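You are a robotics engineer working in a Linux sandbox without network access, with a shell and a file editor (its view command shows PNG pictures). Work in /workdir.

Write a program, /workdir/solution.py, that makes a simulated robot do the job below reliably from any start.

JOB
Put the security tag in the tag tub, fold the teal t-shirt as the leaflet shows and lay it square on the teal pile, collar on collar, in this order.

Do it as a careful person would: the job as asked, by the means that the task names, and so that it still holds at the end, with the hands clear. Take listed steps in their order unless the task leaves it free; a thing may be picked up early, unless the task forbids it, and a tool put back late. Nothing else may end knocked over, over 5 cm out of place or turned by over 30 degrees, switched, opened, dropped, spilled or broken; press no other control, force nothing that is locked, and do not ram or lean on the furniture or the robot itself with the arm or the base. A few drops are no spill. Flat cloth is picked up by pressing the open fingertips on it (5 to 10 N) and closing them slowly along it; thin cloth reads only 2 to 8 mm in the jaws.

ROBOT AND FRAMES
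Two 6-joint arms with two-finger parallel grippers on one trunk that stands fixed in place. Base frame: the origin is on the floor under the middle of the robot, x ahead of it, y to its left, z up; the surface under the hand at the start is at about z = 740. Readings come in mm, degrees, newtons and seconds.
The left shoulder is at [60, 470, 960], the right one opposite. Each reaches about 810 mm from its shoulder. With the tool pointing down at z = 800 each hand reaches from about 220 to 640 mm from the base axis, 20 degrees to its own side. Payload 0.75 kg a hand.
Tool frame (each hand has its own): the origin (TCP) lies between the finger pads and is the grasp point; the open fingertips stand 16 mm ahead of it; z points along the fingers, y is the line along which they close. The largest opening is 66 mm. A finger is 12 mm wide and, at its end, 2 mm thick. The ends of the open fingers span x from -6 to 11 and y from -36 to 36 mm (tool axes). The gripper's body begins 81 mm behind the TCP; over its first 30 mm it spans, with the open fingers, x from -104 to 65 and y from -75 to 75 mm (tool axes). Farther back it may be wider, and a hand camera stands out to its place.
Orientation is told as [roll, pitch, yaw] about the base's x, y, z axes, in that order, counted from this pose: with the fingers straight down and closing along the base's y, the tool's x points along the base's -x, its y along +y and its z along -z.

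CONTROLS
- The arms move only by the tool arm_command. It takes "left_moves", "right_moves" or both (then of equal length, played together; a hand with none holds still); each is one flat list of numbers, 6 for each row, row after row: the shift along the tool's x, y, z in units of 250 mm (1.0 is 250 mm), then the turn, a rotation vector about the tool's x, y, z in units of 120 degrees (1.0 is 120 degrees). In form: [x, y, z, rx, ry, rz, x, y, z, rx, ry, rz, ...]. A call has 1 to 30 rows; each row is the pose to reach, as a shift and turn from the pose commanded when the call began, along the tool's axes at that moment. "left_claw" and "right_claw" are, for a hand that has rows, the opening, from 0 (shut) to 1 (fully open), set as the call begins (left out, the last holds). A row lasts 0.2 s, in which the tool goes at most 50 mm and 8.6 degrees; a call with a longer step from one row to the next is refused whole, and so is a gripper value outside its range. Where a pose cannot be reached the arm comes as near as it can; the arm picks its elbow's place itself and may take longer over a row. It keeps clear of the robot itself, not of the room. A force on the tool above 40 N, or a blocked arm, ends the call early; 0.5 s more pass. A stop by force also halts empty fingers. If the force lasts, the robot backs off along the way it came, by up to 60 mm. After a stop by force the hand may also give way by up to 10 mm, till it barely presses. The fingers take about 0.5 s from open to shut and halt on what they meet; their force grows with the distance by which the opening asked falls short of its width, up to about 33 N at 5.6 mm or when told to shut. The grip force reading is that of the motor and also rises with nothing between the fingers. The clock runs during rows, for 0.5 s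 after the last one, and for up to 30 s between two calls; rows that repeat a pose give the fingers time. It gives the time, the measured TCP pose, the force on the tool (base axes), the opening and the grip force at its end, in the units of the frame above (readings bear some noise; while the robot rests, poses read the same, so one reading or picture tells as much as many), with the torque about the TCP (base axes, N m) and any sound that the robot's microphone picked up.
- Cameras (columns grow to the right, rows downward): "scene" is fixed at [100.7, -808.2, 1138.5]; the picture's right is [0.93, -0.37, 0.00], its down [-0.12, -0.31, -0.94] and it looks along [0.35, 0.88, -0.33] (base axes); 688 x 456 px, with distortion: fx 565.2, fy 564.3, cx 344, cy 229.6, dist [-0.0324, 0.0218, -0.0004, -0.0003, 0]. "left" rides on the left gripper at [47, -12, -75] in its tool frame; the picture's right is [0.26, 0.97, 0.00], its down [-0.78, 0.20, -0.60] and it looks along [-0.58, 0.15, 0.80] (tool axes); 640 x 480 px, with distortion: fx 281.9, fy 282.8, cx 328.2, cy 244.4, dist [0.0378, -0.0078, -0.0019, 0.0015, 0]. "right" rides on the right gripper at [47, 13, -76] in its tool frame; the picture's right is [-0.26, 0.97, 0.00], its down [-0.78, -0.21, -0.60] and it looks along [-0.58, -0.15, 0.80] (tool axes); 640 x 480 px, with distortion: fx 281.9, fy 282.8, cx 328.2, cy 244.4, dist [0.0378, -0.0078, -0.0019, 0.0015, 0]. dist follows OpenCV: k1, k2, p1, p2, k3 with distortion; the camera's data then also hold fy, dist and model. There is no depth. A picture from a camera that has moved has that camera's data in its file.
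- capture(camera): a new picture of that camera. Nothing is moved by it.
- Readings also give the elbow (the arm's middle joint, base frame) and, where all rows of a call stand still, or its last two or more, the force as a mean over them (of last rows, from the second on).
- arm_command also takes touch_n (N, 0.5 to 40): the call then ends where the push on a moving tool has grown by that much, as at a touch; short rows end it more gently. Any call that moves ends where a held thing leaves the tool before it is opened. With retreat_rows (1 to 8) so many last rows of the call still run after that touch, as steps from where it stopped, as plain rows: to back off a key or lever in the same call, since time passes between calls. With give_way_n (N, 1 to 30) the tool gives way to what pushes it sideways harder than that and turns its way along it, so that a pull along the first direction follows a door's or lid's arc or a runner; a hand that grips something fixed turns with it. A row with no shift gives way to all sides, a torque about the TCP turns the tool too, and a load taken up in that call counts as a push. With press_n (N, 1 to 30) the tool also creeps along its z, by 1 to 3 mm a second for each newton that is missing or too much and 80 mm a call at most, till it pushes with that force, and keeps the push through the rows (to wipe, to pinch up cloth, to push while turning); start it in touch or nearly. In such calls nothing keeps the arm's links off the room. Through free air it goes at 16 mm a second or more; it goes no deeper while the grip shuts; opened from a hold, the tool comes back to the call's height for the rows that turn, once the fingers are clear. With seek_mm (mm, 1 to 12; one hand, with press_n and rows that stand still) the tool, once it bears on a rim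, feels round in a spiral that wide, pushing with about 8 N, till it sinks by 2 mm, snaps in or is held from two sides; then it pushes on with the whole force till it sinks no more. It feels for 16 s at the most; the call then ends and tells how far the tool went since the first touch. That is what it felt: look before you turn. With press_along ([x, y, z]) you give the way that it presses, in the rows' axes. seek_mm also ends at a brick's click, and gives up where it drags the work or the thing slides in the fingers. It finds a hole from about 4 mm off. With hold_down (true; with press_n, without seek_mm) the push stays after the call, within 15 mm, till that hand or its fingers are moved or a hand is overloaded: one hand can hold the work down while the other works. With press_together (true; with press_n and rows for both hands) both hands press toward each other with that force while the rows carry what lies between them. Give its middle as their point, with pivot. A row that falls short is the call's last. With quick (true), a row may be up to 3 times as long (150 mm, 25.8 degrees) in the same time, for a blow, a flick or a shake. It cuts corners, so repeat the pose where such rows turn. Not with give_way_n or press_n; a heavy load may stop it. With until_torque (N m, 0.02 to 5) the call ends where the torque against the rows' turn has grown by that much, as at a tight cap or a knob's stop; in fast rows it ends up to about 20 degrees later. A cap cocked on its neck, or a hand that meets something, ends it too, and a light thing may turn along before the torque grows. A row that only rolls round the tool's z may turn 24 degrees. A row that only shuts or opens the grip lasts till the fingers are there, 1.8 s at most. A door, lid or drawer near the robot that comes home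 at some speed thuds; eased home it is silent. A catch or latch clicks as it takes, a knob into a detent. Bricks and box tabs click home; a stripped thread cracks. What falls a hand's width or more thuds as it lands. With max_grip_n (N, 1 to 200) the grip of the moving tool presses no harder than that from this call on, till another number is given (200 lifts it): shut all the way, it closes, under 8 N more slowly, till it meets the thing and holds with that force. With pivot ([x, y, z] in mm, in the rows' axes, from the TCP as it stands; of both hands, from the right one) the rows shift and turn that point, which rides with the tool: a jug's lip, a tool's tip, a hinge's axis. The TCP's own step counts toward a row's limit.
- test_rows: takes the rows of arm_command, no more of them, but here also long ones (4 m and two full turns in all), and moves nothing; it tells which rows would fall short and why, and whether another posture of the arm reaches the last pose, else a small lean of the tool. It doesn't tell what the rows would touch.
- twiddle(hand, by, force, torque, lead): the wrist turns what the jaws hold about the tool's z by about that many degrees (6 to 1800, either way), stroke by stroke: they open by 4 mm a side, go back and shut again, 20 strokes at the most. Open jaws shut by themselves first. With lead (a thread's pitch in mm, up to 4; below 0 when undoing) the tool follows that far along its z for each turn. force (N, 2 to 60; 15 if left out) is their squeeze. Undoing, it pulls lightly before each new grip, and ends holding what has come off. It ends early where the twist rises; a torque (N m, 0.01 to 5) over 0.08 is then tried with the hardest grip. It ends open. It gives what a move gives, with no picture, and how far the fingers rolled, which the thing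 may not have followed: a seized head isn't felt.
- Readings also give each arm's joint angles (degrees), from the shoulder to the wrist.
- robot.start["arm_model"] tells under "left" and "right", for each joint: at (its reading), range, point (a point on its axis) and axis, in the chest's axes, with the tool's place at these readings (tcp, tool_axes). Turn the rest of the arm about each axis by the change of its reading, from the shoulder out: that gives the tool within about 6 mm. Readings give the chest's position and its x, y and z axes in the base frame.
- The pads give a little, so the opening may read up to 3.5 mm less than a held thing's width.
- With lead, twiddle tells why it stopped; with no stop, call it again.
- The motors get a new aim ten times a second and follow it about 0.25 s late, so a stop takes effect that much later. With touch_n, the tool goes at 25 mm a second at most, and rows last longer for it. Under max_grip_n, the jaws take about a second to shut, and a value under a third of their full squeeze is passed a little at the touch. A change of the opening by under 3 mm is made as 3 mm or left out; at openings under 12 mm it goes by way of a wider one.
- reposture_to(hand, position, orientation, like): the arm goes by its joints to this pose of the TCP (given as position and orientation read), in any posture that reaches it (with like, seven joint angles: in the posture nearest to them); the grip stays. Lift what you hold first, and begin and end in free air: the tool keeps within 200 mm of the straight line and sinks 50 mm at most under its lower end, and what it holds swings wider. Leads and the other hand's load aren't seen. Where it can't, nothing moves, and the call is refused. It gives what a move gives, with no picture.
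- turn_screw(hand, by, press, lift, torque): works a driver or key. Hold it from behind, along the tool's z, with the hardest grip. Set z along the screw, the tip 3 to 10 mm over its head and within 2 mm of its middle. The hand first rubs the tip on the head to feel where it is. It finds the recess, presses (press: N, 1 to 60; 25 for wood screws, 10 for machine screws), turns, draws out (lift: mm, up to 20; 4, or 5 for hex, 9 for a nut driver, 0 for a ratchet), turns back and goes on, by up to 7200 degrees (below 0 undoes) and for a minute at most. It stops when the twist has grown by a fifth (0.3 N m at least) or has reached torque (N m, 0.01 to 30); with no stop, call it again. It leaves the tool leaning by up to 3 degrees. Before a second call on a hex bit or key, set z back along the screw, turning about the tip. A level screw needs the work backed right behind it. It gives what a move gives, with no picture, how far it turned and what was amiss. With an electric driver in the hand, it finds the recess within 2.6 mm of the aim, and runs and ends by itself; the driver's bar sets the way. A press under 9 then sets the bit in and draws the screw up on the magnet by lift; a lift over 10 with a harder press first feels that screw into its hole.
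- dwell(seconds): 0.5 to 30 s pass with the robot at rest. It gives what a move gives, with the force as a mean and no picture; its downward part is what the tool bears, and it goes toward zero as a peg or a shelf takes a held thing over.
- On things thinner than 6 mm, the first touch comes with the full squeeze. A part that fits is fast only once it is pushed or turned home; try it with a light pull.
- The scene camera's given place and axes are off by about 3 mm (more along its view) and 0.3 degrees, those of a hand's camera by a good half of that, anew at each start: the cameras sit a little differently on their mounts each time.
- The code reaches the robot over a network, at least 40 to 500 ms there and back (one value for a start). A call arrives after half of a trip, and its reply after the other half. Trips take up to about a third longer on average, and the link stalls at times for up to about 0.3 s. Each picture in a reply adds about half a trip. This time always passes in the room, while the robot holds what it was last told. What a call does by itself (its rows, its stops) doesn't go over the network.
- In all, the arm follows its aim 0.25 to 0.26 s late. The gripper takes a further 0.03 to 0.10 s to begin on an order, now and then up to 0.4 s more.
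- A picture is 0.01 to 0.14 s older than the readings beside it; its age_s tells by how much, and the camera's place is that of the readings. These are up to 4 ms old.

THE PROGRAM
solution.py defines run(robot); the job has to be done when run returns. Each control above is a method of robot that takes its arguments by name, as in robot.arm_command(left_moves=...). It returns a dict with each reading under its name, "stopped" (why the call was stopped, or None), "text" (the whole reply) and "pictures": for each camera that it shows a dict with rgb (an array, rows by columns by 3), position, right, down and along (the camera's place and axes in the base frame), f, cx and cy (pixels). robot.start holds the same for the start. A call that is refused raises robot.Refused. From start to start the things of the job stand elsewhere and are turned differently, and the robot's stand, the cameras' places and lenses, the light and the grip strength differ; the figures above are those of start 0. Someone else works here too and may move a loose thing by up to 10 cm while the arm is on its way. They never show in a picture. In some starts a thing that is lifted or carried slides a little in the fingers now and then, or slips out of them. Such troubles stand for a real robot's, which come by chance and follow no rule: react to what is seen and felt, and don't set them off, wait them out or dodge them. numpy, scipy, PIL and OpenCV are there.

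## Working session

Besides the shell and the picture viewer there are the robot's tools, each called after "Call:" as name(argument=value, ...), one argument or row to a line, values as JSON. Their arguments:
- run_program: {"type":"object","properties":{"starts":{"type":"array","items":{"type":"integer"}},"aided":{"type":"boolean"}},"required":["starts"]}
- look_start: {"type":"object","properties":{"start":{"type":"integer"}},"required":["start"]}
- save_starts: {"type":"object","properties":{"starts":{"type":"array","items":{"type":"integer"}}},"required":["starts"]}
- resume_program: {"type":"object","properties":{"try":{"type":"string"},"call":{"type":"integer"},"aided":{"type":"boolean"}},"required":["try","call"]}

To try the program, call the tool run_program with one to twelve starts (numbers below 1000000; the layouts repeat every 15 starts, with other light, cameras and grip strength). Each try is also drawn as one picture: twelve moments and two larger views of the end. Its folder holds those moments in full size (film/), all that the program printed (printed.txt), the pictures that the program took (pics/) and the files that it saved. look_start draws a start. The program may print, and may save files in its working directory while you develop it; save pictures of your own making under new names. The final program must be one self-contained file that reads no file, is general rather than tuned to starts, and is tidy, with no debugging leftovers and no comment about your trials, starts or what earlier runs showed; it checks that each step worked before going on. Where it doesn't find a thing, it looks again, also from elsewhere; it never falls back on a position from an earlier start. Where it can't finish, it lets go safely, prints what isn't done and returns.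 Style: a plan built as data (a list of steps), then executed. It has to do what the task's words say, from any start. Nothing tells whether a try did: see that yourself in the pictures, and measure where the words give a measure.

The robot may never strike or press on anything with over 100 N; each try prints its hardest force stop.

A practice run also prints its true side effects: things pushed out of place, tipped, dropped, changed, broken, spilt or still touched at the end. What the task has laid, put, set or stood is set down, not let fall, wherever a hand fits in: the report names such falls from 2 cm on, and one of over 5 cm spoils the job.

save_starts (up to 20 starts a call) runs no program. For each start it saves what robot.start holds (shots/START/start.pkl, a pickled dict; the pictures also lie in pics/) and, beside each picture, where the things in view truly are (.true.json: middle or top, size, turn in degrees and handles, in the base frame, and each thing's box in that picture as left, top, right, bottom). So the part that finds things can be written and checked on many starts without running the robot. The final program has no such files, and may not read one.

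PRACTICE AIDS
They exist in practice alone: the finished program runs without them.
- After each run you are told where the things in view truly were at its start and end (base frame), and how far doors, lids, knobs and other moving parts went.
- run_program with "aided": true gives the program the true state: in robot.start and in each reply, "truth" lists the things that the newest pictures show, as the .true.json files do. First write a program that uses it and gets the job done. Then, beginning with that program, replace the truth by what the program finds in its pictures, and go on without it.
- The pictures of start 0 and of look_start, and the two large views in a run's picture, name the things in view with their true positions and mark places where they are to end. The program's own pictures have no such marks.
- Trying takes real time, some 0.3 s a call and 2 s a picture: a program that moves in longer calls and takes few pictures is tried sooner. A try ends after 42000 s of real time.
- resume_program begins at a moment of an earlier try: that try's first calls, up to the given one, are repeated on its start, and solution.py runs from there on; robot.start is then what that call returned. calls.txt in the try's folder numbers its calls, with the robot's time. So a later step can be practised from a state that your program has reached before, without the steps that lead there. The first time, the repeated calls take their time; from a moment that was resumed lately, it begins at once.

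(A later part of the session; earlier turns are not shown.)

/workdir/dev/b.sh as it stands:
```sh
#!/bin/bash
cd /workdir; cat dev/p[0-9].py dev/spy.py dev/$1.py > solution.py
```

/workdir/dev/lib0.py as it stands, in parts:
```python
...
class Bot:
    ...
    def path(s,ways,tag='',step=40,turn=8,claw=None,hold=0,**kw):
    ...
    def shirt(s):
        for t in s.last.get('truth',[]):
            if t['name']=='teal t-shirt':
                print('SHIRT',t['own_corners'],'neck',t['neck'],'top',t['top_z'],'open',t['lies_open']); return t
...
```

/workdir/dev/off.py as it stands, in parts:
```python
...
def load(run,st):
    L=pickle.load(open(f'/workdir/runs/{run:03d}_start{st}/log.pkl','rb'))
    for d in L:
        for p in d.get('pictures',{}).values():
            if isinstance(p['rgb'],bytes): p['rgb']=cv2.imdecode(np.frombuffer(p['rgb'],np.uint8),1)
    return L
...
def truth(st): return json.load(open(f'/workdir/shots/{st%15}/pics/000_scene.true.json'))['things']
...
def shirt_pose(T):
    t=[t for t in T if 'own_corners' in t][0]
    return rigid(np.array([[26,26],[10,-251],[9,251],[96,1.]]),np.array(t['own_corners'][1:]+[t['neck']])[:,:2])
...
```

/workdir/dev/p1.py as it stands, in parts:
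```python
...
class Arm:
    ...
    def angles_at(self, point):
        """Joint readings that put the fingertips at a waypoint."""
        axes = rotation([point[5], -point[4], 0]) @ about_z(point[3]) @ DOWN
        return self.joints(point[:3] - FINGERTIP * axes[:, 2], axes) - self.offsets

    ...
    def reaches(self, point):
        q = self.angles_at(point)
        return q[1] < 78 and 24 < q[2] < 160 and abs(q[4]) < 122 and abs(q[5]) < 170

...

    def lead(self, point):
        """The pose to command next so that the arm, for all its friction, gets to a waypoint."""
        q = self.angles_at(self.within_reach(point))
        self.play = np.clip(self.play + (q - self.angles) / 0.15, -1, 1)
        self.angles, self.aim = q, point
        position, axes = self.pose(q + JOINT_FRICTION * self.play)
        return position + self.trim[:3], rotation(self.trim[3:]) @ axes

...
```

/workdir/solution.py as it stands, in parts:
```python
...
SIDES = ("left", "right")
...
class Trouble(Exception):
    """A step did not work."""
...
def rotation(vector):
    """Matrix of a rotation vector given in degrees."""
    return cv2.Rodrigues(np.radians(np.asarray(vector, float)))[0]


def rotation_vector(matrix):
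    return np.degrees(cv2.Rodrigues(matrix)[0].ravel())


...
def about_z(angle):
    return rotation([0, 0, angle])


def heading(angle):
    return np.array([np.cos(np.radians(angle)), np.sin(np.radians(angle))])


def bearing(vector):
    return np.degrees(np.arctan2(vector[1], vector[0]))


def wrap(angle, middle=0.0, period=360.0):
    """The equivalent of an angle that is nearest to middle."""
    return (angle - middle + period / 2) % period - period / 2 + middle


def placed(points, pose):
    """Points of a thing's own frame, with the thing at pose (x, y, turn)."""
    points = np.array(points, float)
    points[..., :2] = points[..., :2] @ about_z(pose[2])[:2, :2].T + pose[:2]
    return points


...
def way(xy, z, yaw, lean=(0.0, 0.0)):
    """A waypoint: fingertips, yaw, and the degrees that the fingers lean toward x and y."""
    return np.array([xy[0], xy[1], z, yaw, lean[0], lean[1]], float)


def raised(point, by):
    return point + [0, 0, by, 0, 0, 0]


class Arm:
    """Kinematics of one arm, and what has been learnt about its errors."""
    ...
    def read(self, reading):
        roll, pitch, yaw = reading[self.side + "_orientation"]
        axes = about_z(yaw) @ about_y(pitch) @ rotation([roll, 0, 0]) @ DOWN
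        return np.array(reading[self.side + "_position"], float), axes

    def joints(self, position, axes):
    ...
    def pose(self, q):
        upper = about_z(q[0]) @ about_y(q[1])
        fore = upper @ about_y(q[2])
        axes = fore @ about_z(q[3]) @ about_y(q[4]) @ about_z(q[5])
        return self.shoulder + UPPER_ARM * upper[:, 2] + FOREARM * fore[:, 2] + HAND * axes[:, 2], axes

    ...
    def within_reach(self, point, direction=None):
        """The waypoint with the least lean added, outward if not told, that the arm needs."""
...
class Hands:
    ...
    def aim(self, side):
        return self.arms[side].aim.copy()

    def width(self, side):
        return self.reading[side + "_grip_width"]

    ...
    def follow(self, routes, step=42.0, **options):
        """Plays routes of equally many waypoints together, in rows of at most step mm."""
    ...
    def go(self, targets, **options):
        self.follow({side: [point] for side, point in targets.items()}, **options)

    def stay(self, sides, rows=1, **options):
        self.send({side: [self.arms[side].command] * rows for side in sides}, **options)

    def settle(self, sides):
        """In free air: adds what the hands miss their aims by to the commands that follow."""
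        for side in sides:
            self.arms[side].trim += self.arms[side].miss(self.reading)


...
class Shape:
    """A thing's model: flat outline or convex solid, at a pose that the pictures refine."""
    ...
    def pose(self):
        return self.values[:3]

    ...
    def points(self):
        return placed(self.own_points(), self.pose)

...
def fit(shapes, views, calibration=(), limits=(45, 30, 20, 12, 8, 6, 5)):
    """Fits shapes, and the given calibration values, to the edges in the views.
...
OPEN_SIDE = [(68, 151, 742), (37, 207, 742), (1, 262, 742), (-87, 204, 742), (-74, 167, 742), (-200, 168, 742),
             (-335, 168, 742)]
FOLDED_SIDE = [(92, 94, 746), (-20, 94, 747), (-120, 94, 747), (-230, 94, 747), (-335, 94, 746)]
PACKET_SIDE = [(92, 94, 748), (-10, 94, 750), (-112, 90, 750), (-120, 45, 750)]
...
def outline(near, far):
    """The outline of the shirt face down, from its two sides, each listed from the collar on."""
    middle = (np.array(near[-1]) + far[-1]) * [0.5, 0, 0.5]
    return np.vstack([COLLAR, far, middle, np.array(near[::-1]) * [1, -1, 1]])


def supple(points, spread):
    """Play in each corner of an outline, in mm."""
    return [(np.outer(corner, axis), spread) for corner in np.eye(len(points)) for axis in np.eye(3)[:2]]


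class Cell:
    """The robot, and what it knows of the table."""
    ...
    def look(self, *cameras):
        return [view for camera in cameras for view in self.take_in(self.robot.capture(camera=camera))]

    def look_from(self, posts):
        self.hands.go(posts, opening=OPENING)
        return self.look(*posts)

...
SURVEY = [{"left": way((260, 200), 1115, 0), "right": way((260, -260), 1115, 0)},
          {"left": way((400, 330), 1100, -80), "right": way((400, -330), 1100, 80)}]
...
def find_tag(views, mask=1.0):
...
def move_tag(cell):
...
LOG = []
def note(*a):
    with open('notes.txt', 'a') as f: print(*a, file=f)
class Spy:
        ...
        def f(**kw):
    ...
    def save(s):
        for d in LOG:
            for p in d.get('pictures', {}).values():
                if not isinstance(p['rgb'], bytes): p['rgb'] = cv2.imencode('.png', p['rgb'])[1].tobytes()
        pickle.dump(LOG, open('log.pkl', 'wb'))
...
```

View /workdir/dev/z.png

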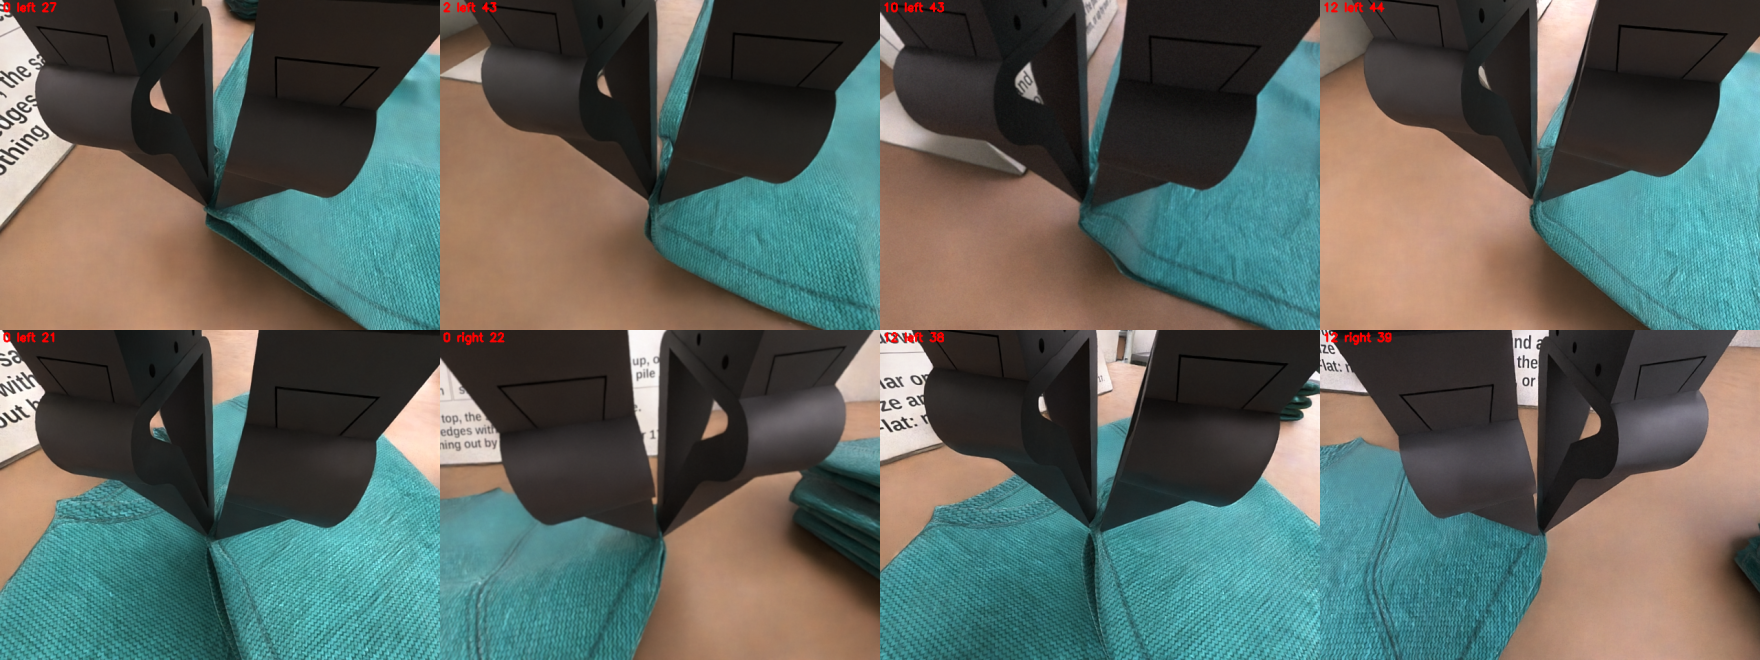

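```bash
cd /workdir/dev; cat > e6.py <<'E'

CENTRES={0:(501,142),1:(430,76),2:(499,60),3:(442,114),4:(464,99),5:(414,80),6:(478,105),7:(489,132),8:(462,107),9:(431,35),10:(434,-29),11:(433,118),12:(431,1),13:(419,25),14:(443,178)}
def layout(robot):
    t=[t for t in robot.start['truth'] if t['name']=='teal t-shirt'][0]['centre']
    return min(CENTRES,key=lambda k:np.hypot(CENTRES[k][0]-t[0],CENTRES[k][1]-t[1]))
# sleeve (s,d,a), side (s,d), slack, release height, hem opening, route
VARS={0:((18,9,22),(24,7),25,10,66,'II'),
      1:((20,6,0),(24,5),25,22,40,'II'),
      2:((45,6,0),(24,7),25,10,66,'I'),
      3:((18,9,22),(40,7),45,22,66,'III'),
      5:((20,6,0),(24,9),45,10,50,'III'),
      6:((18,9,22),(24,7),10,22,40,'I'),
      8:((45,6,0),(40,7),45,22,50,'II'),
      9:((20,3,0),(24,3),25,10,66,'III'),
      10:((45,4,0),(60,7),25,35,66,'II'),
      12:((20,6,0),(24,7),25,35,50,'I'),
      13:((70,6,0),(24,7),25,22,66,'III'),
      11:((20,6,0),(40,5),45,10,66,'II')}
WIDTH=32

def level_grip(arm, xy, z, axis, near_yaw):
    """Fingers closing along a bearing, leaning about that line only."""
    yaw = wrap(axis - 90, near_yaw, 180)
    point = arm.within_reach(way(xy, z - 14, yaw), wrap(yaw, bearing(np.array(xy[:2]) - arm.shoulder[:2]), 180))
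    return raised(point, 14 + 6 * np.sin(np.radians(np.linalg.norm(point[4:]))))

def seam_grip(arm, corner, toward, centre, s, d, a, z, near_yaw):
    along = bearing(toward - corner)
    turn = np.sign(wrap(bearing(centre[:2] - corner[:2]) - along))
    for extra in (0, 8, 16, 24, 32, 40):
        xy = corner[:2] + s * heading(along) + (d + extra / 6) * heading(along + 90 * turn)
        try: g = level_grip(arm, xy, z, along + turn * (a + extra), near_yaw)
        except Trouble: continue
        if np.linalg.norm(g[4:]) < 34: break
    return g

def trace(cell, points, pose, views, rough=(40, 30, 20, 12), spread=5):
    rigid = Shape("teal", points, pose, False)
    fit([rigid], views, limits=rough)
    shape = Shape("teal", points, rigid.pose, False, supple(points, spread))
    fit([shape], views, limits=(25, 15, 10, 6))
    note('   trace', shape.pose, shape.support)
    return shape

def overview(cell):
    return cell.look_from({'left': way((430, 360), 1070, -90), 'right': way((400, -200), 1070, 85)}) + cell.look('scene')

def pinch(cell, choose, views, opening, press=12, lift=25):
    H = cell.hands
    for attempt in range(3):
        grips = choose()
        seen = cell.look_from({s: raised(g, 90) for s, g in grips.items()})
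        fit([cell.shirt], views[:2] * (attempt == 0) + seen, limits=(15, 10, 6, 4))
        grips = choose()
        if attempt == 0: todo = list(grips)
        note('   grips', grips)
        H.go({s: raised(g, 18) for s, g in grips.items()}, opening=min(66, opening + 4 * attempt)); H.settle(grips)
        H.go({s: raised(g, -press - 3 * attempt) for s, g in grips.items()}, step=14)
        H.stay(grips, opening=0)
        H.go({s: raised(g, lift) for s, g in grips.items()}, step=25)
        cell.look(*grips)
        if min(H.width(s) for s in grips) > 0.6: return grips
        note('MISSED')
        H.go({s: raised(g, 2) for s, g in grips.items()}, step=25); H.stay(grips, opening=min(66, opening + 6))
    raise Trouble('no pinch')

def let_go(cell, sides, opening, away=(0, 0)):
    H = cell.hands
    H.stay(sides, opening=opening)
    H.follow({s: [H.aim(s) + [*away, 15, 0, 0, 0], H.aim(s) + [*away, 80, 0, 0, 0]] for s in sides})

def arc(start, end, height, shares):
    return [np.r_[start[:2] + (end[:2] - start[:2]) * (1 - np.cos(np.pi * t)) / 2, max(746 + height * np.sin(np.pi * t), end[2] * (t > .5)),
                  start[3:] + t * (end[3:] - start[3:])] for t in shares] + [end]

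def scoop(cell, side, edge, direction, z, tilt, near_yaw, opening=46, depth=14):
    H = cell.hands; d = heading(direction); c, s = heading(tilt); half = opening / 2 + 1
    g = way(edge[:2] + (depth + half * c) * d, z + half * s - 3, wrap(direction + 90, near_yaw, 180), tilt * d)
    before = g - np.r_[(depth + 18) * d, 0, 0, 0, 0]
    H.follow({side: [raised(before, 90), raised(before, 14)]}, opening=opening); H.settle([side])
    H.follow({side: [before, g]}, step=12); cell.look(side)
    H.stay([side], opening=0)
    return g

def lay_packet(cell, side, fold, direction, z, yaw, tilt, inset=25):
    H = cell.hands; d = heading(direction); L = 229 - inset
    def at(out, up, lean): return way(fold + (inset + out) * d, z + up, yaw, lean * d)
    H.follow({side: [at(L + 40, L + 35, 15)]}, step=35); H.settle([side]); cell.look('scene')
    H.follow({side: [at(L + 35, L + 5, 15), at(L - 15, L - 22, 20), at(L / 2 - 25, L / 2, 35), at(22, 45, tilt), at(0, 17, tilt)]}, step=20)
    cell.look('scene')
    H.stay([side], opening=34)
    H.follow({side: [at(-45, 20, tilt), at(-55, 100, tilt - 15)]}, step=25)

def lift_packet(cell, side, g, direction):
    d = heading(direction)
    cell.hands.follow({side: [way(g[:2] + 15 * d, g[2] + 50, g[3], g[4:] * .7), way(g[:2] + 150 * d, 740 + 200, g[3], g[4:] * .2), way(g[:2] + 160 * d, 740 + 260, g[3])]}, step=25)
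    cell.look('scene')
    if cell.hands.width(side) < .6: raise Trouble('no packet')

def slide(cell, starts, ends, press=16):
    H = cell.hands
    H.follow({s: [raised(p, 70), raised(p, 22)] for s, p in starts.items()}, opening=66); H.settle(starts)
    H.go({s: raised(p, -press) for s, p in starts.items()}, step=20)
    H.go({s: raised(p, -press) for s, p in ends.items()}, step=15)
    H.go({s: raised(p, 60) for s, p in ends.items()}, step=25)

def run(robot):
    robot = Spy(robot); cell = Cell(robot); H = robot.hands = cell.hands; L, R = cell.arms['left'], cell.arms['right']
    try:
        k = layout(robot); sleeve, side, slack, high, hem_opening, route = VARS[k]; note('VAR', k, VARS[k])
        survey(cell)
        for attempt in range(3):
            try: move_tag(cell); break
            except Trouble as e:
                note('TROUBLE', e); H.go({h: raised(H.aim(h), 100) for h in SIDES}, opening=66)
                views = overview(cell); cell.tag = find_tag(views)
                if cell.tag.pose[1] < 60: break
        note('#### hang')
        def first():
            P = cell.shirt.pose; at = lambda *p: placed(p, P)
            return {'right': seam_grip(R, at(1, -262), at(68, -151), at(-40, -200), *sleeve, 744, 140),
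                    'left': seam_grip(L, at(26, 26), at(-101, -163), at(-100, 0), *side, 0, 748, -30)}
        P0 = cell.shirt.pose.copy()
        g = pinch(cell, first, cell.views[-2:], WIDTH - 2, 10)
        P = cell.shirt.pose
        ur, vr = (about_z(-P[2])[:2, :2] @ (g['right'][:2] - P[:2])) * [1, -1]
        ul, vl = -335 + side[0], 168 - side[1]
        yr, yl = g['right'][3] - 90 - P[2], 0
        ys = -150 + 109 - ur; dy = ur - ul - slack; hang = 262 + vr - 10
        def both(x, z, share=1, lean=0): return {'right': way((x, ys), z, g['right'][3] + share * (yr - g['right'][3])), 'left': way((x, ys + dy), z - (vr - 10 - vl), g['left'][3] + share * (yl - g['left'][3]), (lean, 0))}
        def route_of(*pts): return {h: [p[h] for p in pts] for h in SIDES}
        H.follow(route_of(both(420, 1050, .6), both(220, 740 + hang + 25)))
        H.settle(SIDES); cell.look('scene')
        H.follow(route_of(both(220, 740 + hang + 3), both(305, 740 + hang - 22), both(430, 740 + hang - 145), both(600, 740 + hang - 325, 1, 15), both(605, 740 + vr - 100, 1, 15)), step=28)
        seen = cell.look('scene', 'left', 'right')
        note('#### far fold')
        T = [t for t in LOG[-3]['truth'] if 'own_corners' in t][0]; neck, hem = np.array(T['neck'][:2]), np.array(T['own_corners'][0][:2])
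        turn = bearing(neck - hem) - bearing([430, 168]); P = np.r_[neck - 95 * heading(turn), turn]; note('   pose', P)
        P[2] = np.clip(P[2], -96, -84)
        ends = {'right': way(placed((ur - 5, 191 - vr + high ** 2 / 150), P), 746 + high, yr), 'left': way(placed((ul + 10, 191 - vl + high ** 2 / 90), P), 746 + high, yl, (20, 0))}
        routes = {}
        for h, r in (('right', vr - 95), ('left', vl - 95)):
            start = ends[h].copy(); start[:2] = 2 * H.aim(h)[:2] - ends[h][:2]; routes[h] = arc(start, ends[h], .87 * r, (.65, .8, .9))
        H.follow(routes, step=22)
        let_go(cell, SIDES, 44)
        views = overview(cell)
        cell.shirt = trace(cell, outline(OPEN_SIDE, FOLDED_SIDE), P, views[:2], spread=7)
        note('#### near fold')
        def second():
            p = cell.shirt.points(); c = cell.shirt.pose
            along = (p[-2] - p[-1]) / np.linalg.norm(p[-2] - p[-1])
            return {'right': seam_grip(R, p[-3], p[-2], p[-4], *sleeve[:2], 0, 744, 57),
                    'left': seam_grip(L, p[-7], p[-6], c, *side, 0, 744, 0)}
        g = pinch(cell, second, views, WIDTH, 12, 15)
        p = cell.shirt.points(); P = cell.shirt.pose; out = heading(bearing(p[6] - p[9]) - 90)
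        routes = {}
        for h, anchor in (('right', p[6]), ('left', p[9])):
            r = (anchor[:2] - 189 * out - g[h][:2]) @ out
            end = way(g[h][:2] + out * (2 * r - 2 - high ** 2 / (1.2 * r)), 748 + high + 4 * (h == 'right'), g[h][3]); note('   radius', h, r)
            routes[h] = arc(g[h], end, .85 * r, (.2, .35, .5, .65, .8, .9))
        H.follow(routes, step=25)
        let_go(cell, SIDES, 44)
        views = overview(cell); STRIP = outline(FOLDED_SIDE, FOLDED_SIDE)
        cell.shirt = trace(cell, STRIP, P, views[:2])
        if route != 'II':
            note('#### slide strip')
            P = cell.shirt.pose; Q = np.array([350, -26, -90.]); spots = {'right': (20, -25), 'left': (-240, -25)}
            slide(cell, {h: level_grip(cell.arms[h], placed(s, P), 750, P[2], 0) for h, s in spots.items()},
                  {h: level_grip(cell.arms[h], placed(np.array(s) + [0 if h == 'right' else -8, 0], Q), 750, Q[2], 0) for h, s in spots.items()})
            views = overview(cell); cell.shirt = trace(cell, STRIP, Q, views[:2], (70, 50, 35, 25, 15, 10))
        note('#### hem')
        def third():
            p = cell.shirt.points(); P = cell.shirt.pose
            return {'left': level_grip(L, p[10, :2] + 9 * heading(P[2]), 746, P[2] + 90, -90)}
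        H.go({'right': way((380, -250), 1070, 85)})
        g = pinch(cell, third, views, hem_opening, 18, 15)['left']
        P = cell.shirt.pose.copy(); d = heading(P[2]); p = cell.shirt.points()
        pull = 170 if route == 'II' else 0
        start = g - np.r_[pull * d, 0, 0, 0, 0]; P[:2] -= pull * d
        end = way(p[2, :2] - (pull + 14) * d, 756 + min(high, 22), g[3], 15 * d)
        if pull: H.go({'left': raised(start, 15)}, step=25); cell.look('scene')
        pts = arc(start, end, 165, (.15, .3, .4, .5, .6, .7, .8, .9))
        H.follow({'left': pts[:4]}, step=30); cell.look('scene')
        H.follow({'left': pts[4:]}, step=25)
        let_go(cell, ['left'], 66)
        views = overview(cell); PACKET = outline(PACKET_SIDE, PACKET_SIDE)
        cell.shirt = trace(cell, PACKET, P, views[:2], (60, 40, 30, 20, 12), 7)
        note('#### packet')
        P = cell.shirt.pose; fold = cell.shirt.points()[9]; pile = cell.pile.pose
        if route == 'II':
            g = scoop(cell, 'left', fold, P[2], 740, 52, 0); lift_packet(cell, 'left', g, P[2])
            c = 35; F = np.array([350., 20])
            lay_packet(cell, 'left', F, c, 740, g[3] + c - (P[2] + 180), 38)
            views = overview(cell)
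            cell.shirt = trace(cell, PACKET, [*(F + 120 * heading(c)), c], views[:2], (60, 40, 30, 20, 12), 7)
            P = cell.shirt.pose; fold = cell.shirt.points()[9]
            g = scoop(cell, 'right', fold, P[2], 740, 48, 125); lift_packet(cell, 'right', g, P[2]); yaw = g[3] + pile[2] - P[2]
        elif route == 'I':
            Q = np.array([460, 0, 15.])
            slide(cell, {'right': level_grip(R, P[:2], 756, P[2], 0)}, {'right': level_grip(R, Q[:2], 756, Q[2], 105)}, 22)
            views = overview(cell)
            cell.shirt = trace(cell, PACKET, Q, views[:2], (80, 60, 40, 30, 20, 12), 7)
            P = cell.shirt.pose; fold = cell.shirt.points()[9]
            g = scoop(cell, 'right', fold, P[2], 740, 45, -60); lift_packet(cell, 'right', g, P[2]); yaw = g[3] + pile[2] - P[2] + 180
        else:
            H.go({'left': way((430, 450), 1070, -90)})
            g = pinch(cell, lambda: {'right': level_grip(R, cell.shirt.points()[9, :2] + (12 if k in (3, 9) else 2) * heading(cell.shirt.pose[2]), 746, cell.shirt.pose[2], 180)}, views, 66, 20, 20)['right']
            lift_packet(cell, 'right', g, P[2]); yaw = g[3] + pile[2] - P[2] - 180
        H.go({'right': way(H.aim('right') + [0, -40, 0, 0, 0, 0], 1060, (yaw + g[3]) / 2)}, step=35)
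        lay_packet(cell, 'right', placed((-115, 0), pile), pile[2], 802, yaw, 50)
        H.go({'right': way(placed((-130, 0), pile), 1020, pile[2])}, opening=66); cell.look('right', 'scene')
        H.go({'right': way(placed((-20, 150), pile), 980, pile[2] - 90)}); cell.look('right')
    except Trouble as e: note('TROUBLE', e)
    except robot.Refused as e: note('REFUSED', e)
    finally: robot.save()
E
cat > fake.py <<'E'
"""kinematic stand-in for dry runs"""
import sys,pickle,numpy as np,importlib.util,os,time
spec=importlib.util.spec_from_file_location('sol','/workdir/solution.py'); S=importlib.util.module_from_spec(spec); spec.loader.exec_module(S)
sys.path.insert(0,'/workdir/dev'); import off
from scipy.spatial.transform import Rotation as Rot
class Fake:
    class Refused(Exception): pass
    def __init__(s,st):
        s.n=st; s.start=pickle.load(open(f'/workdir/shots/{st}/start.pkl','rb')); s.start['truth']=off.truth(st); s.pics=s.start['pictures']
        s.st={k:v for k,v in s.start.items() if k not in('pictures',)}; s.st.update(stopped=None,text=''); s.arms={h:S.Arm(h,s.start) for h in S.SIDES}; s.bad=set()
    def say(s,*a):
        key=a[:2]+(len(S.LOG),)
        if key not in s.bad: s.bad.add(key); print('  call',len(S.LOG),*a)
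    def arm_command(s,**kw):
        for h,a in s.arms.items():
            if h+'_moves' not in kw: continue
            rows=np.array(kw[h+'_moves']).reshape(-1,6); p0,R0=a.command; lp,lR=p0,R0
            for r in rows:
                p=p0+R0@r[:3]*250; R=R0@S.rotation(r[3:]*120)
                d,t=np.linalg.norm(p-lp),np.linalg.norm(S.rotation_vector(R@lR.T))
                if d>50 or t>8.6: s.say('STEP',h,d,t,p)
                q=a.joints(p,R)
                if q[1]>81 or q[4]>125 or q[4]<12 or abs(q[3])>95 or q[2]<16 or abs(q[5])>172: s.say('JOINT',h,q.round(),p.round())
                for c in ([x,y,z] for x in(-104,65) for y in(-75,75) for z in(-81,-111)):
                    w=p+R@c
                    if w[2]<745 or (w[0]<180 and w[2]<840): s.say('BODY',h,w.round(),p.round())
                lp,lR=p,R
            a.command=(p,R); p,R=a.pose(a.joints(p,R)-S.JOINT_FRICTION*s.H().arms[h].play)
            s.st[h+'_position']=list(p); s.st[h+'_orientation']=list(Rot.from_matrix(R@S.DOWN).as_euler('xyz',degrees=True))
            if h+'_claw' in kw: s.st[h+'_grip_width']=max(3.5,kw[h+'_claw']*66)
        s.st['time']+=len(rows)*.2+.8
        return dict(s.st)
    def H(s): return S.LOG[0]['spy'].hands
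    def capture(s,camera):
        return dict(text='',pictures={},truth=[dict(name='x',neck=[508,-136,742],own_corners=[[340,294,742]])])
if __name__=='__main__':
    init=S.Spy.__init__
    def i2(s,r): init(s,r); S.LOG[0]['spy']=s
    S.Spy.__init__=i2; S.Spy.save=lambda s:None; S.fit=lambda *a,**k:None
    os.makedirs('/tmp/fk',exist_ok=True); os.chdir('/tmp/fk')
    PILES={2:(570,-330,0),}
    def survey(cell):
        T=cell.robot.start['truth']; f=[t for t in T if 'folded' in t['name']]; tub=[t for t in T if t['name']=='tag tub'][0]['centre']
        cell.shirt=S.Shape('teal',S.RUMPLED,off.shirt_pose(T),False); cell.pile=S.Shape('teal',S.PILE,[*(f[0]['centre'][:2] if f else (570,-330)),float(os.environ.get('TURN',0))])
        cell.tub=S.Shape('yellow',S.TUB,[*tub[:2],0]); cell.hands.go(S.SURVEY[1])
    S.survey=survey; S.move_tag=lambda c:None
    for st in sys.argv[1:]:
        open('notes.txt','w'); S.LOG.clear(); t=time.time(); S.run(Fake(int(st))); n=open('notes.txt').read().splitlines(); print(st,'cpu',round(time.time()-t,1),[l for l in n if 'TROUBLE' in l],[l for l in n if ' t=' in l][-1][:14])
E
./b.sh e6; python3 fake.py 0 1 2 3 5 6 8 9 10 11 12 13
```

```text
Traceback (most recent call last):
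  File "/workdir/dev/fake.py", line 48, in <module>
    open('notes.txt','w'); S.LOG.clear(); t=time.time(); S.run(Fake(int(st))); n=open('notes.txt').read().splitlines(); print(st,'cpu',round(time.time()-t,1),[l for l in n if 'TROUBLE' in l],[l for l in n if ' t=' in l][-1][:14])
                                                         ~~~~~^^^^^^^^^^^^^^^
  File "/workdir/solution.py", line 710, in run
    survey(cell)
    ~~~~~~^^^^^^
  File "/workdir/dev/fake.py", line 43, in survey
    T=cell.robot.start['truth']; f=[t for t in T if 'folded' in t['name']]; tub=[t for t in T if t['name']=='tag tub'][0]['centre']
                                                                                ~~~~~~~~~~~~~~~~~~~~~~~~~~~~~~~~~~~~~~~~~^^^^^^^^^^
KeyError: 'centre'
```

```bash
cd /workdir/dev; sed -i "s/if t\['name'\]=='tag tub'\]\[0\]/if t['name']=='tag tub' and 'centre' in t][0]/" fake.py; python3 fake.py 0 1 2 3 5 6 8 9 10 11 12 13 2>&1 | cut -c1-170
```

```text
  call 28 BODY right [165. -60. 828.] [262. -47. 746.]
  call 29 BODY right [165. -59. 824.] [263. -47. 743.]
0 cpu 0.4 ['TROUBLE the right hand cannot reach [343. -44. 549.]']  30 t=38.2 w=0
  call 28 BODY right [165. -63. 828.] [263. -51. 746.]
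  call 29 BODY right [165. -63. 824.] [263. -51. 743.]
1 cpu 0.3 ['TROUBLE the right hand cannot reach [343. -48. 549.]']  30 t=37.2 w=0
2 cpu 0.3 ['TROUBLE the right hand cannot reach [363. -62. 550.]']  30 t=36.6 w=0
  call 28 BODY right [165. -60. 828.] [262. -47. 746.]
  call 29 BODY right [165. -59. 824.] [263. -47. 743.]
3 cpu 0.3 ['TROUBLE the right hand cannot reach [343. -44. 549.]']  30 t=37.8 w=0
  call 28 BODY right [165. -63. 828.] [263. -51. 746.]
  call 29 BODY right [165. -63. 824.] [263. -51. 743.]
5 cpu 0.3 ['TROUBLE the right hand cannot reach [343. -48. 549.]']  30 t=37.2 w=0
  call 28 BODY right [165. -60. 828.] [262. -47. 746.]
  call 29 BODY right [165. -59. 824.] [263. -47. 743.]
6 cpu 0.3 ['TROUBLE the right hand cannot reach [343. -44. 549.]']  30 t=38.2 w=0
8 cpu 0.3 ['TROUBLE the right hand cannot reach [363. -62. 550.]']  30 t=37.0 w=0
  call 28 BODY right [163. -66. 828.] [261. -54. 747.]
  call 29 BODY right [163. -65. 824.] [261. -53. 743.]
9 cpu 0.3 ['TROUBLE the right hand cannot reach [341. -50. 548.]']  30 t=37.6 w=0
10 cpu 0.3 ['TROUBLE the right hand cannot reach [362. -63. 549.]']  30 t=37.2 w=0
  call 28 BODY right [165. -63. 828.] [262. -51. 746.]
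  call 29 BODY right [165. -63. 824.] [263. -50. 743.]
11 cpu 0.3 ['TROUBLE the right hand cannot reach [343. -48. 549.]']  30 t=37.8 w=0
  call 28 BODY right [165. -63. 828.] [263. -51. 746.]
  call 29 BODY right [165. -63. 824.] [263. -51. 743.]
12 cpu 0.3 ['TROUBLE the right hand cannot reach [342. -48. 549.]']  30 t=37.2 w=0
13 cpu 0.3 ['TROUBLE the right hand cannot reach [383. -75. 551.]']  30 t=36.6 w=0
```

```bash
cd /workdir/dev; sed -i 's/heading(bearing(p\[6\] - p\[9\]) - 90)/heading(bearing(p[6] - p[9]) + 90)/' e6.py; sed -i 's/w\[0\]<180 and/w[0]<150 and/' fake.py; ./b.sh e6; python3 fake.py 0 1 2 3 5 6 8 9 10 11 12 13 2>&1 | cut -c1-170;  TURN=25 python3 fake.py 0 2 3 5 11 2>&1 | cut -c1-170
```

```text
  call 75 JOINT right [ 69.  51.  90. -98.  24.  32.] [338.  15. 787.]
  call 76 JOINT right [  69.   54.   89. -102.   25.   38.] [338.  14. 768.]
  call 78 JOINT right [ 66.  58.  81. -96.  23.  28.] [367.  31. 763.]
  call 84 JOINT right [  27.   33.  109. -109.   22.   39.] [ 526. -311.  851.]
  call 86 JOINT right [  29.   35.  113. -122.   26.   54.] [ 504. -311.  823.]
  call 87 JOINT right [  31.   32.  118. -122.   27.   56.] [ 483. -310.  833.]
0 cpu 0.8 []  91 t=123.2 w=
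  call 75 JOINT right [ 69.  51.  90. -98.  24.  32.] [338.  15. 787.]
  call 76 JOINT right [  69.   54.   89. -102.   25.   38.] [338.  14. 768.]
  call 78 JOINT right [ 66.  58.  81. -96.  23.  28.] [367.  31. 763.]
  call 84 JOINT right [  19.   23.  116. -100.   13.   24.] [ 500. -370.  871.]
  call 86 JOINT right [  22.   29.  128. -143.   28.   71.] [ 459. -370.  824.]
  call 87 JOINT right [  24.   25.  132. -142.   30.   72.] [ 439. -370.  832.]
1 cpu 0.7 []  91 t=122.0 w=
  call 73 STEP right 5.6687803235284 9.36185619885815 [334.4 -50.4 875.2]
  call 82 JOINT right [ 25.  26. 113. -96.  18.  25.] [ 500. -331.  866.]
  call 84 JOINT right [  29.   31.  123. -129.   29.   63.] [ 464. -331.  824.]
  call 85 JOINT right [  31.   27.  127. -129.   31.   64.] [ 443. -330.  832.]
2 cpu 0.8 []  89 t=124.8 w=
3 cpu 0.6 ['TROUBLE the right hand cannot reach [350.  82. 732.]']  65 t=81.8 w=1
5 cpu 0.5 ['TROUBLE the right hand cannot reach [350.  92. 732.]']  65 t=81.6 w=1
  call 73 STEP right 5.668780323528519 9.361856198858309 [334.4 -50.4 875.2]
  call 82 JOINT right [  35.   18.  129. -105.   26.   42.] [ 418. -323.  863.]
  call 84 JOINT right [  40.   25.  136. -123.   36.   68.] [ 385. -324.  825.]
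  call 85 JOINT right [  44.   22.  139. -120.   38.   69.] [ 364. -323.  832.]
6 cpu 0.8 []  89 t=126.6 w=
  call 75 JOINT right [ 69.  51.  90. -98.  24.  32.] [338.  15. 787.]
  call 76 JOINT right [  69.   54.   89. -102.   25.   38.] [338.  14. 768.]
  call 78 JOINT right [ 66.  58.  81. -96.  23.  28.] [367.  31. 763.]
  call 84 JOINT right [  32.   25.  119. -105.   24.   39.] [ 468. -310.  859.]
  call 86 JOINT right [  35.   30.  125. -123.   32.   61.] [ 439. -310.  824.]
  call 87 JOINT right [  38.   26.  129. -121.   34.   63.] [ 418. -310.  832.]
8 cpu 0.7 []  91 t=121.0 w=
9 cpu 0.5 ['TROUBLE the right hand cannot reach [350.  82. 732.]']  65 t=82.0 w=1
  call 75 JOINT right [ 69.  51.  90. -98.  24.  32.] [338.  15. 787.]
  call 76 JOINT right [  69.   54.   89. -102.   25.   38.] [338.  14. 768.]
  call 78 JOINT right [ 66.  58.  81. -96.  23.  28.] [367.  31. 763.]
  call 84 JOINT right [  1.  14. 120.  -4.   5. -85.] [ 480. -466.  896.]
  call 86 JOINT right [   1.   23.  140. -179.   32.   90.] [ 419. -466.  824.]
  call 87 JOINT right [   1.   19.  144. -179.   34.   90.] [ 399. -466.  832.]
10 cpu 0.7 []  91 t=121.8 w=
  call 75 JOINT right [ 69.  51.  90. -98.  24.  32.] [338.  15. 787.]
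  call 76 JOINT right [  69.   54.   89. -102.   25.   38.] [338.  14. 768.]
  call 78 JOINT right [ 66.  58.  81. -96.  23.  28.] [367.  31. 763.]
  call 84 JOINT right [  46.   13.  138. -102.   33.   49.] [ 357. -314.  860.]
  call 86 JOINT right [  54.   22.  143. -112.   42.   70.] [ 328. -315.  826.]
  call 87 JOINT right [  59.   19.  145. -107.   44.   70.] [ 307. -314.  832.]
11 cpu 0.7 []  91 t=122.6 w=
  call 73 STEP right 5.668780323528472 9.361856198858153 [334.4 -50.4 875.2]
  call 82 JOINT right [  -3.    7.  124.    9.   11. -101.] [ 447. -483.  907.]
  call 84 JOINT right [ -4.  19. 149. 175.  37.  91.] [ 375. -483.  825.]
  call 85 JOINT right [ -5.  16. 153. 174.  39.  91.] [ 355. -483.  832.]
12 cpu 0.8 []  89 t=126.0 w=
13 cpu 0.5 ['TROUBLE the right hand cannot reach [350.  92. 732.]']  65 t=79.6 w=1
  call 75 JOINT right [ 69.  51.  90. -98.  24.  32.] [338.  15. 787.]
  call 76 JOINT right [  69.   54.   89. -102.   25.   38.] [338.  14. 768.]
  call 78 JOINT right [ 66.  58.  81. -96.  23.  28.] [367.  31. 763.]
  call 84 JOINT right [ 11.  30. 105.  94.  10. 166.] [ 552. -339.  877.]
  call 86 JOINT right [  9.  34. 116. 146.  22. 112.] [ 514. -355.  823.]
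  call 87 JOINT right [  8.  30. 121. 146.  24. 110.] [ 495. -364.  833.]
0 cpu 0.8 []  91 t=122.8 w=
  call 73 STEP right 5.6687803235284 9.36185619885815 [334.4 -50.4 875.2]
  call 82 JOINT right [  9.  24. 112.  90.  11. 170.] [ 514. -356.  879.]
  call 84 JOINT right [  6.  30. 125. 147.  26. 108.] [ 473. -375.  824.]
  call 85 JOINT right [  5.  26. 130. 146.  29. 107.] [ 455. -384.  832.]
2 cpu 0.9 []  89 t=125.4 w=
3 cpu 0.6 ['TROUBLE the right hand cannot reach [350.  82. 732.]']  65 t=81.8 w=1
5 cpu 0.6 ['TROUBLE the right hand cannot reach [350.  92. 732.]']  65 t=81.6 w=1
  call 75 JOINT right [ 69.  51.  90. -98.  24.  32.] [338.  15. 787.]
  call 76 JOINT right [  69.   54.   89. -102.   25.   38.] [338.  14. 768.]
  call 78 JOINT right [ 66.  58.  81. -96.  23.  28.] [367.  31. 763.]
  call 84 JOINT right [  21.    4.  128.   11.   10. -104.] [ 401. -328.  906.]
  call 86 JOINT right [ 19.  18. 152. 173.  39.  91.] [ 337. -358.  825.]
11 cpu 0.7 ['TROUBLE the right hand cannot reach [ 311. -369.  822.]']  86 t=113.8 w=
```

```bash
cd /workdir/dev; python3 - <<'E'
s=open('p1.py').read()
s=s.replace("return q[1] < 78 and 24 < q[2] < 160 and abs(q[4]) < 122 and abs(q[5]) < 170","return q[1] < 78 and q[2] > 24 and q[4] < 122")
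s=s.replace('''    def lead(self, point):''','''    def leaning(self, point, direction, wanted):
        """The waypoint leaning toward a bearing by as much of wanted as keeps the wrist from straightening."""
        step = np.r_[0, 0, 0, 0, heading(direction)]
        for _ in range(int(wanted)):
            q = self.angles_at(point + step)
            if q[4] < 22 or abs(q[3]) > 80:
                break
            point = point + step
        return point

    def lead(self, point):''')
open('p1.py','w').write(s)
s=open('e6.py').read()
s=s.replace("def at(out, up, lean): return way(fold + (inset + out) * d, z + up, yaw, lean * d)","def at(out, up, lean): return cell.arms[side].leaning(way(fold + (inset + out) * d, z + up, yaw), direction, lean)")
s=s.replace("H.follow({side: [at(-45, 20, tilt), at(-55, 100, tilt - 15)]}, step=25)","H.follow({side: [at(-20, 22, tilt), at(-55, 22, tilt), at(-55, 100, tilt - 15)]}, step=20)")
s=s.replace("Q = np.array([350, -26, -90.])","Q = np.array([335, -45, -90.])")
s=s.replace("740, 45, -60); lift_packet(cell, 'right', g, P[2]); yaw = g[3] + pile[2] - P[2] + 180","740, 42, 105); lift_packet(cell, 'right', g, P[2]); yaw = g[3] + pile[2] - P[2] - 180")
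s=s.replace("740, 48, 125)","740, 42, 125)")
open('e6.py','w').write(s)
E
./b.sh e6; python3 fake.py 0 1 2 3 5 6 8 9 10 11 12 13 2>&1 | cut -c1-170;  TURN=25 python3 fake.py 0 2 3 5 11 2>&1 | cut -c1-170
```

```text
0 cpu 0.8 []  91 t=124.0 w=
1 cpu 0.8 []  91 t=122.8 w=
2 cpu 0.8 []  89 t=122.0 w=
3 cpu 0.7 []  85 t=113.6 w=
5 cpu 0.7 []  85 t=113.2 w=
6 cpu 0.9 []  89 t=124.2 w=
8 cpu 0.8 []  91 t=122.0 w=
9 cpu 0.7 []  85 t=113.6 w=
10 cpu 0.8 []  91 t=122.6 w=
11 cpu 0.8 []  91 t=123.6 w=
12 cpu 0.8 []  89 t=123.4 w=
13 cpu 0.6 []  85 t=111.4 w=
0 cpu 0.8 []  91 t=123.6 w=
2 cpu 0.8 []  89 t=121.0 w=
3 cpu 0.7 []  85 t=113.2 w=
5 cpu 0.7 []  85 t=112.4 w=
11 cpu 0.7 []  91 t=123.0 w=
```

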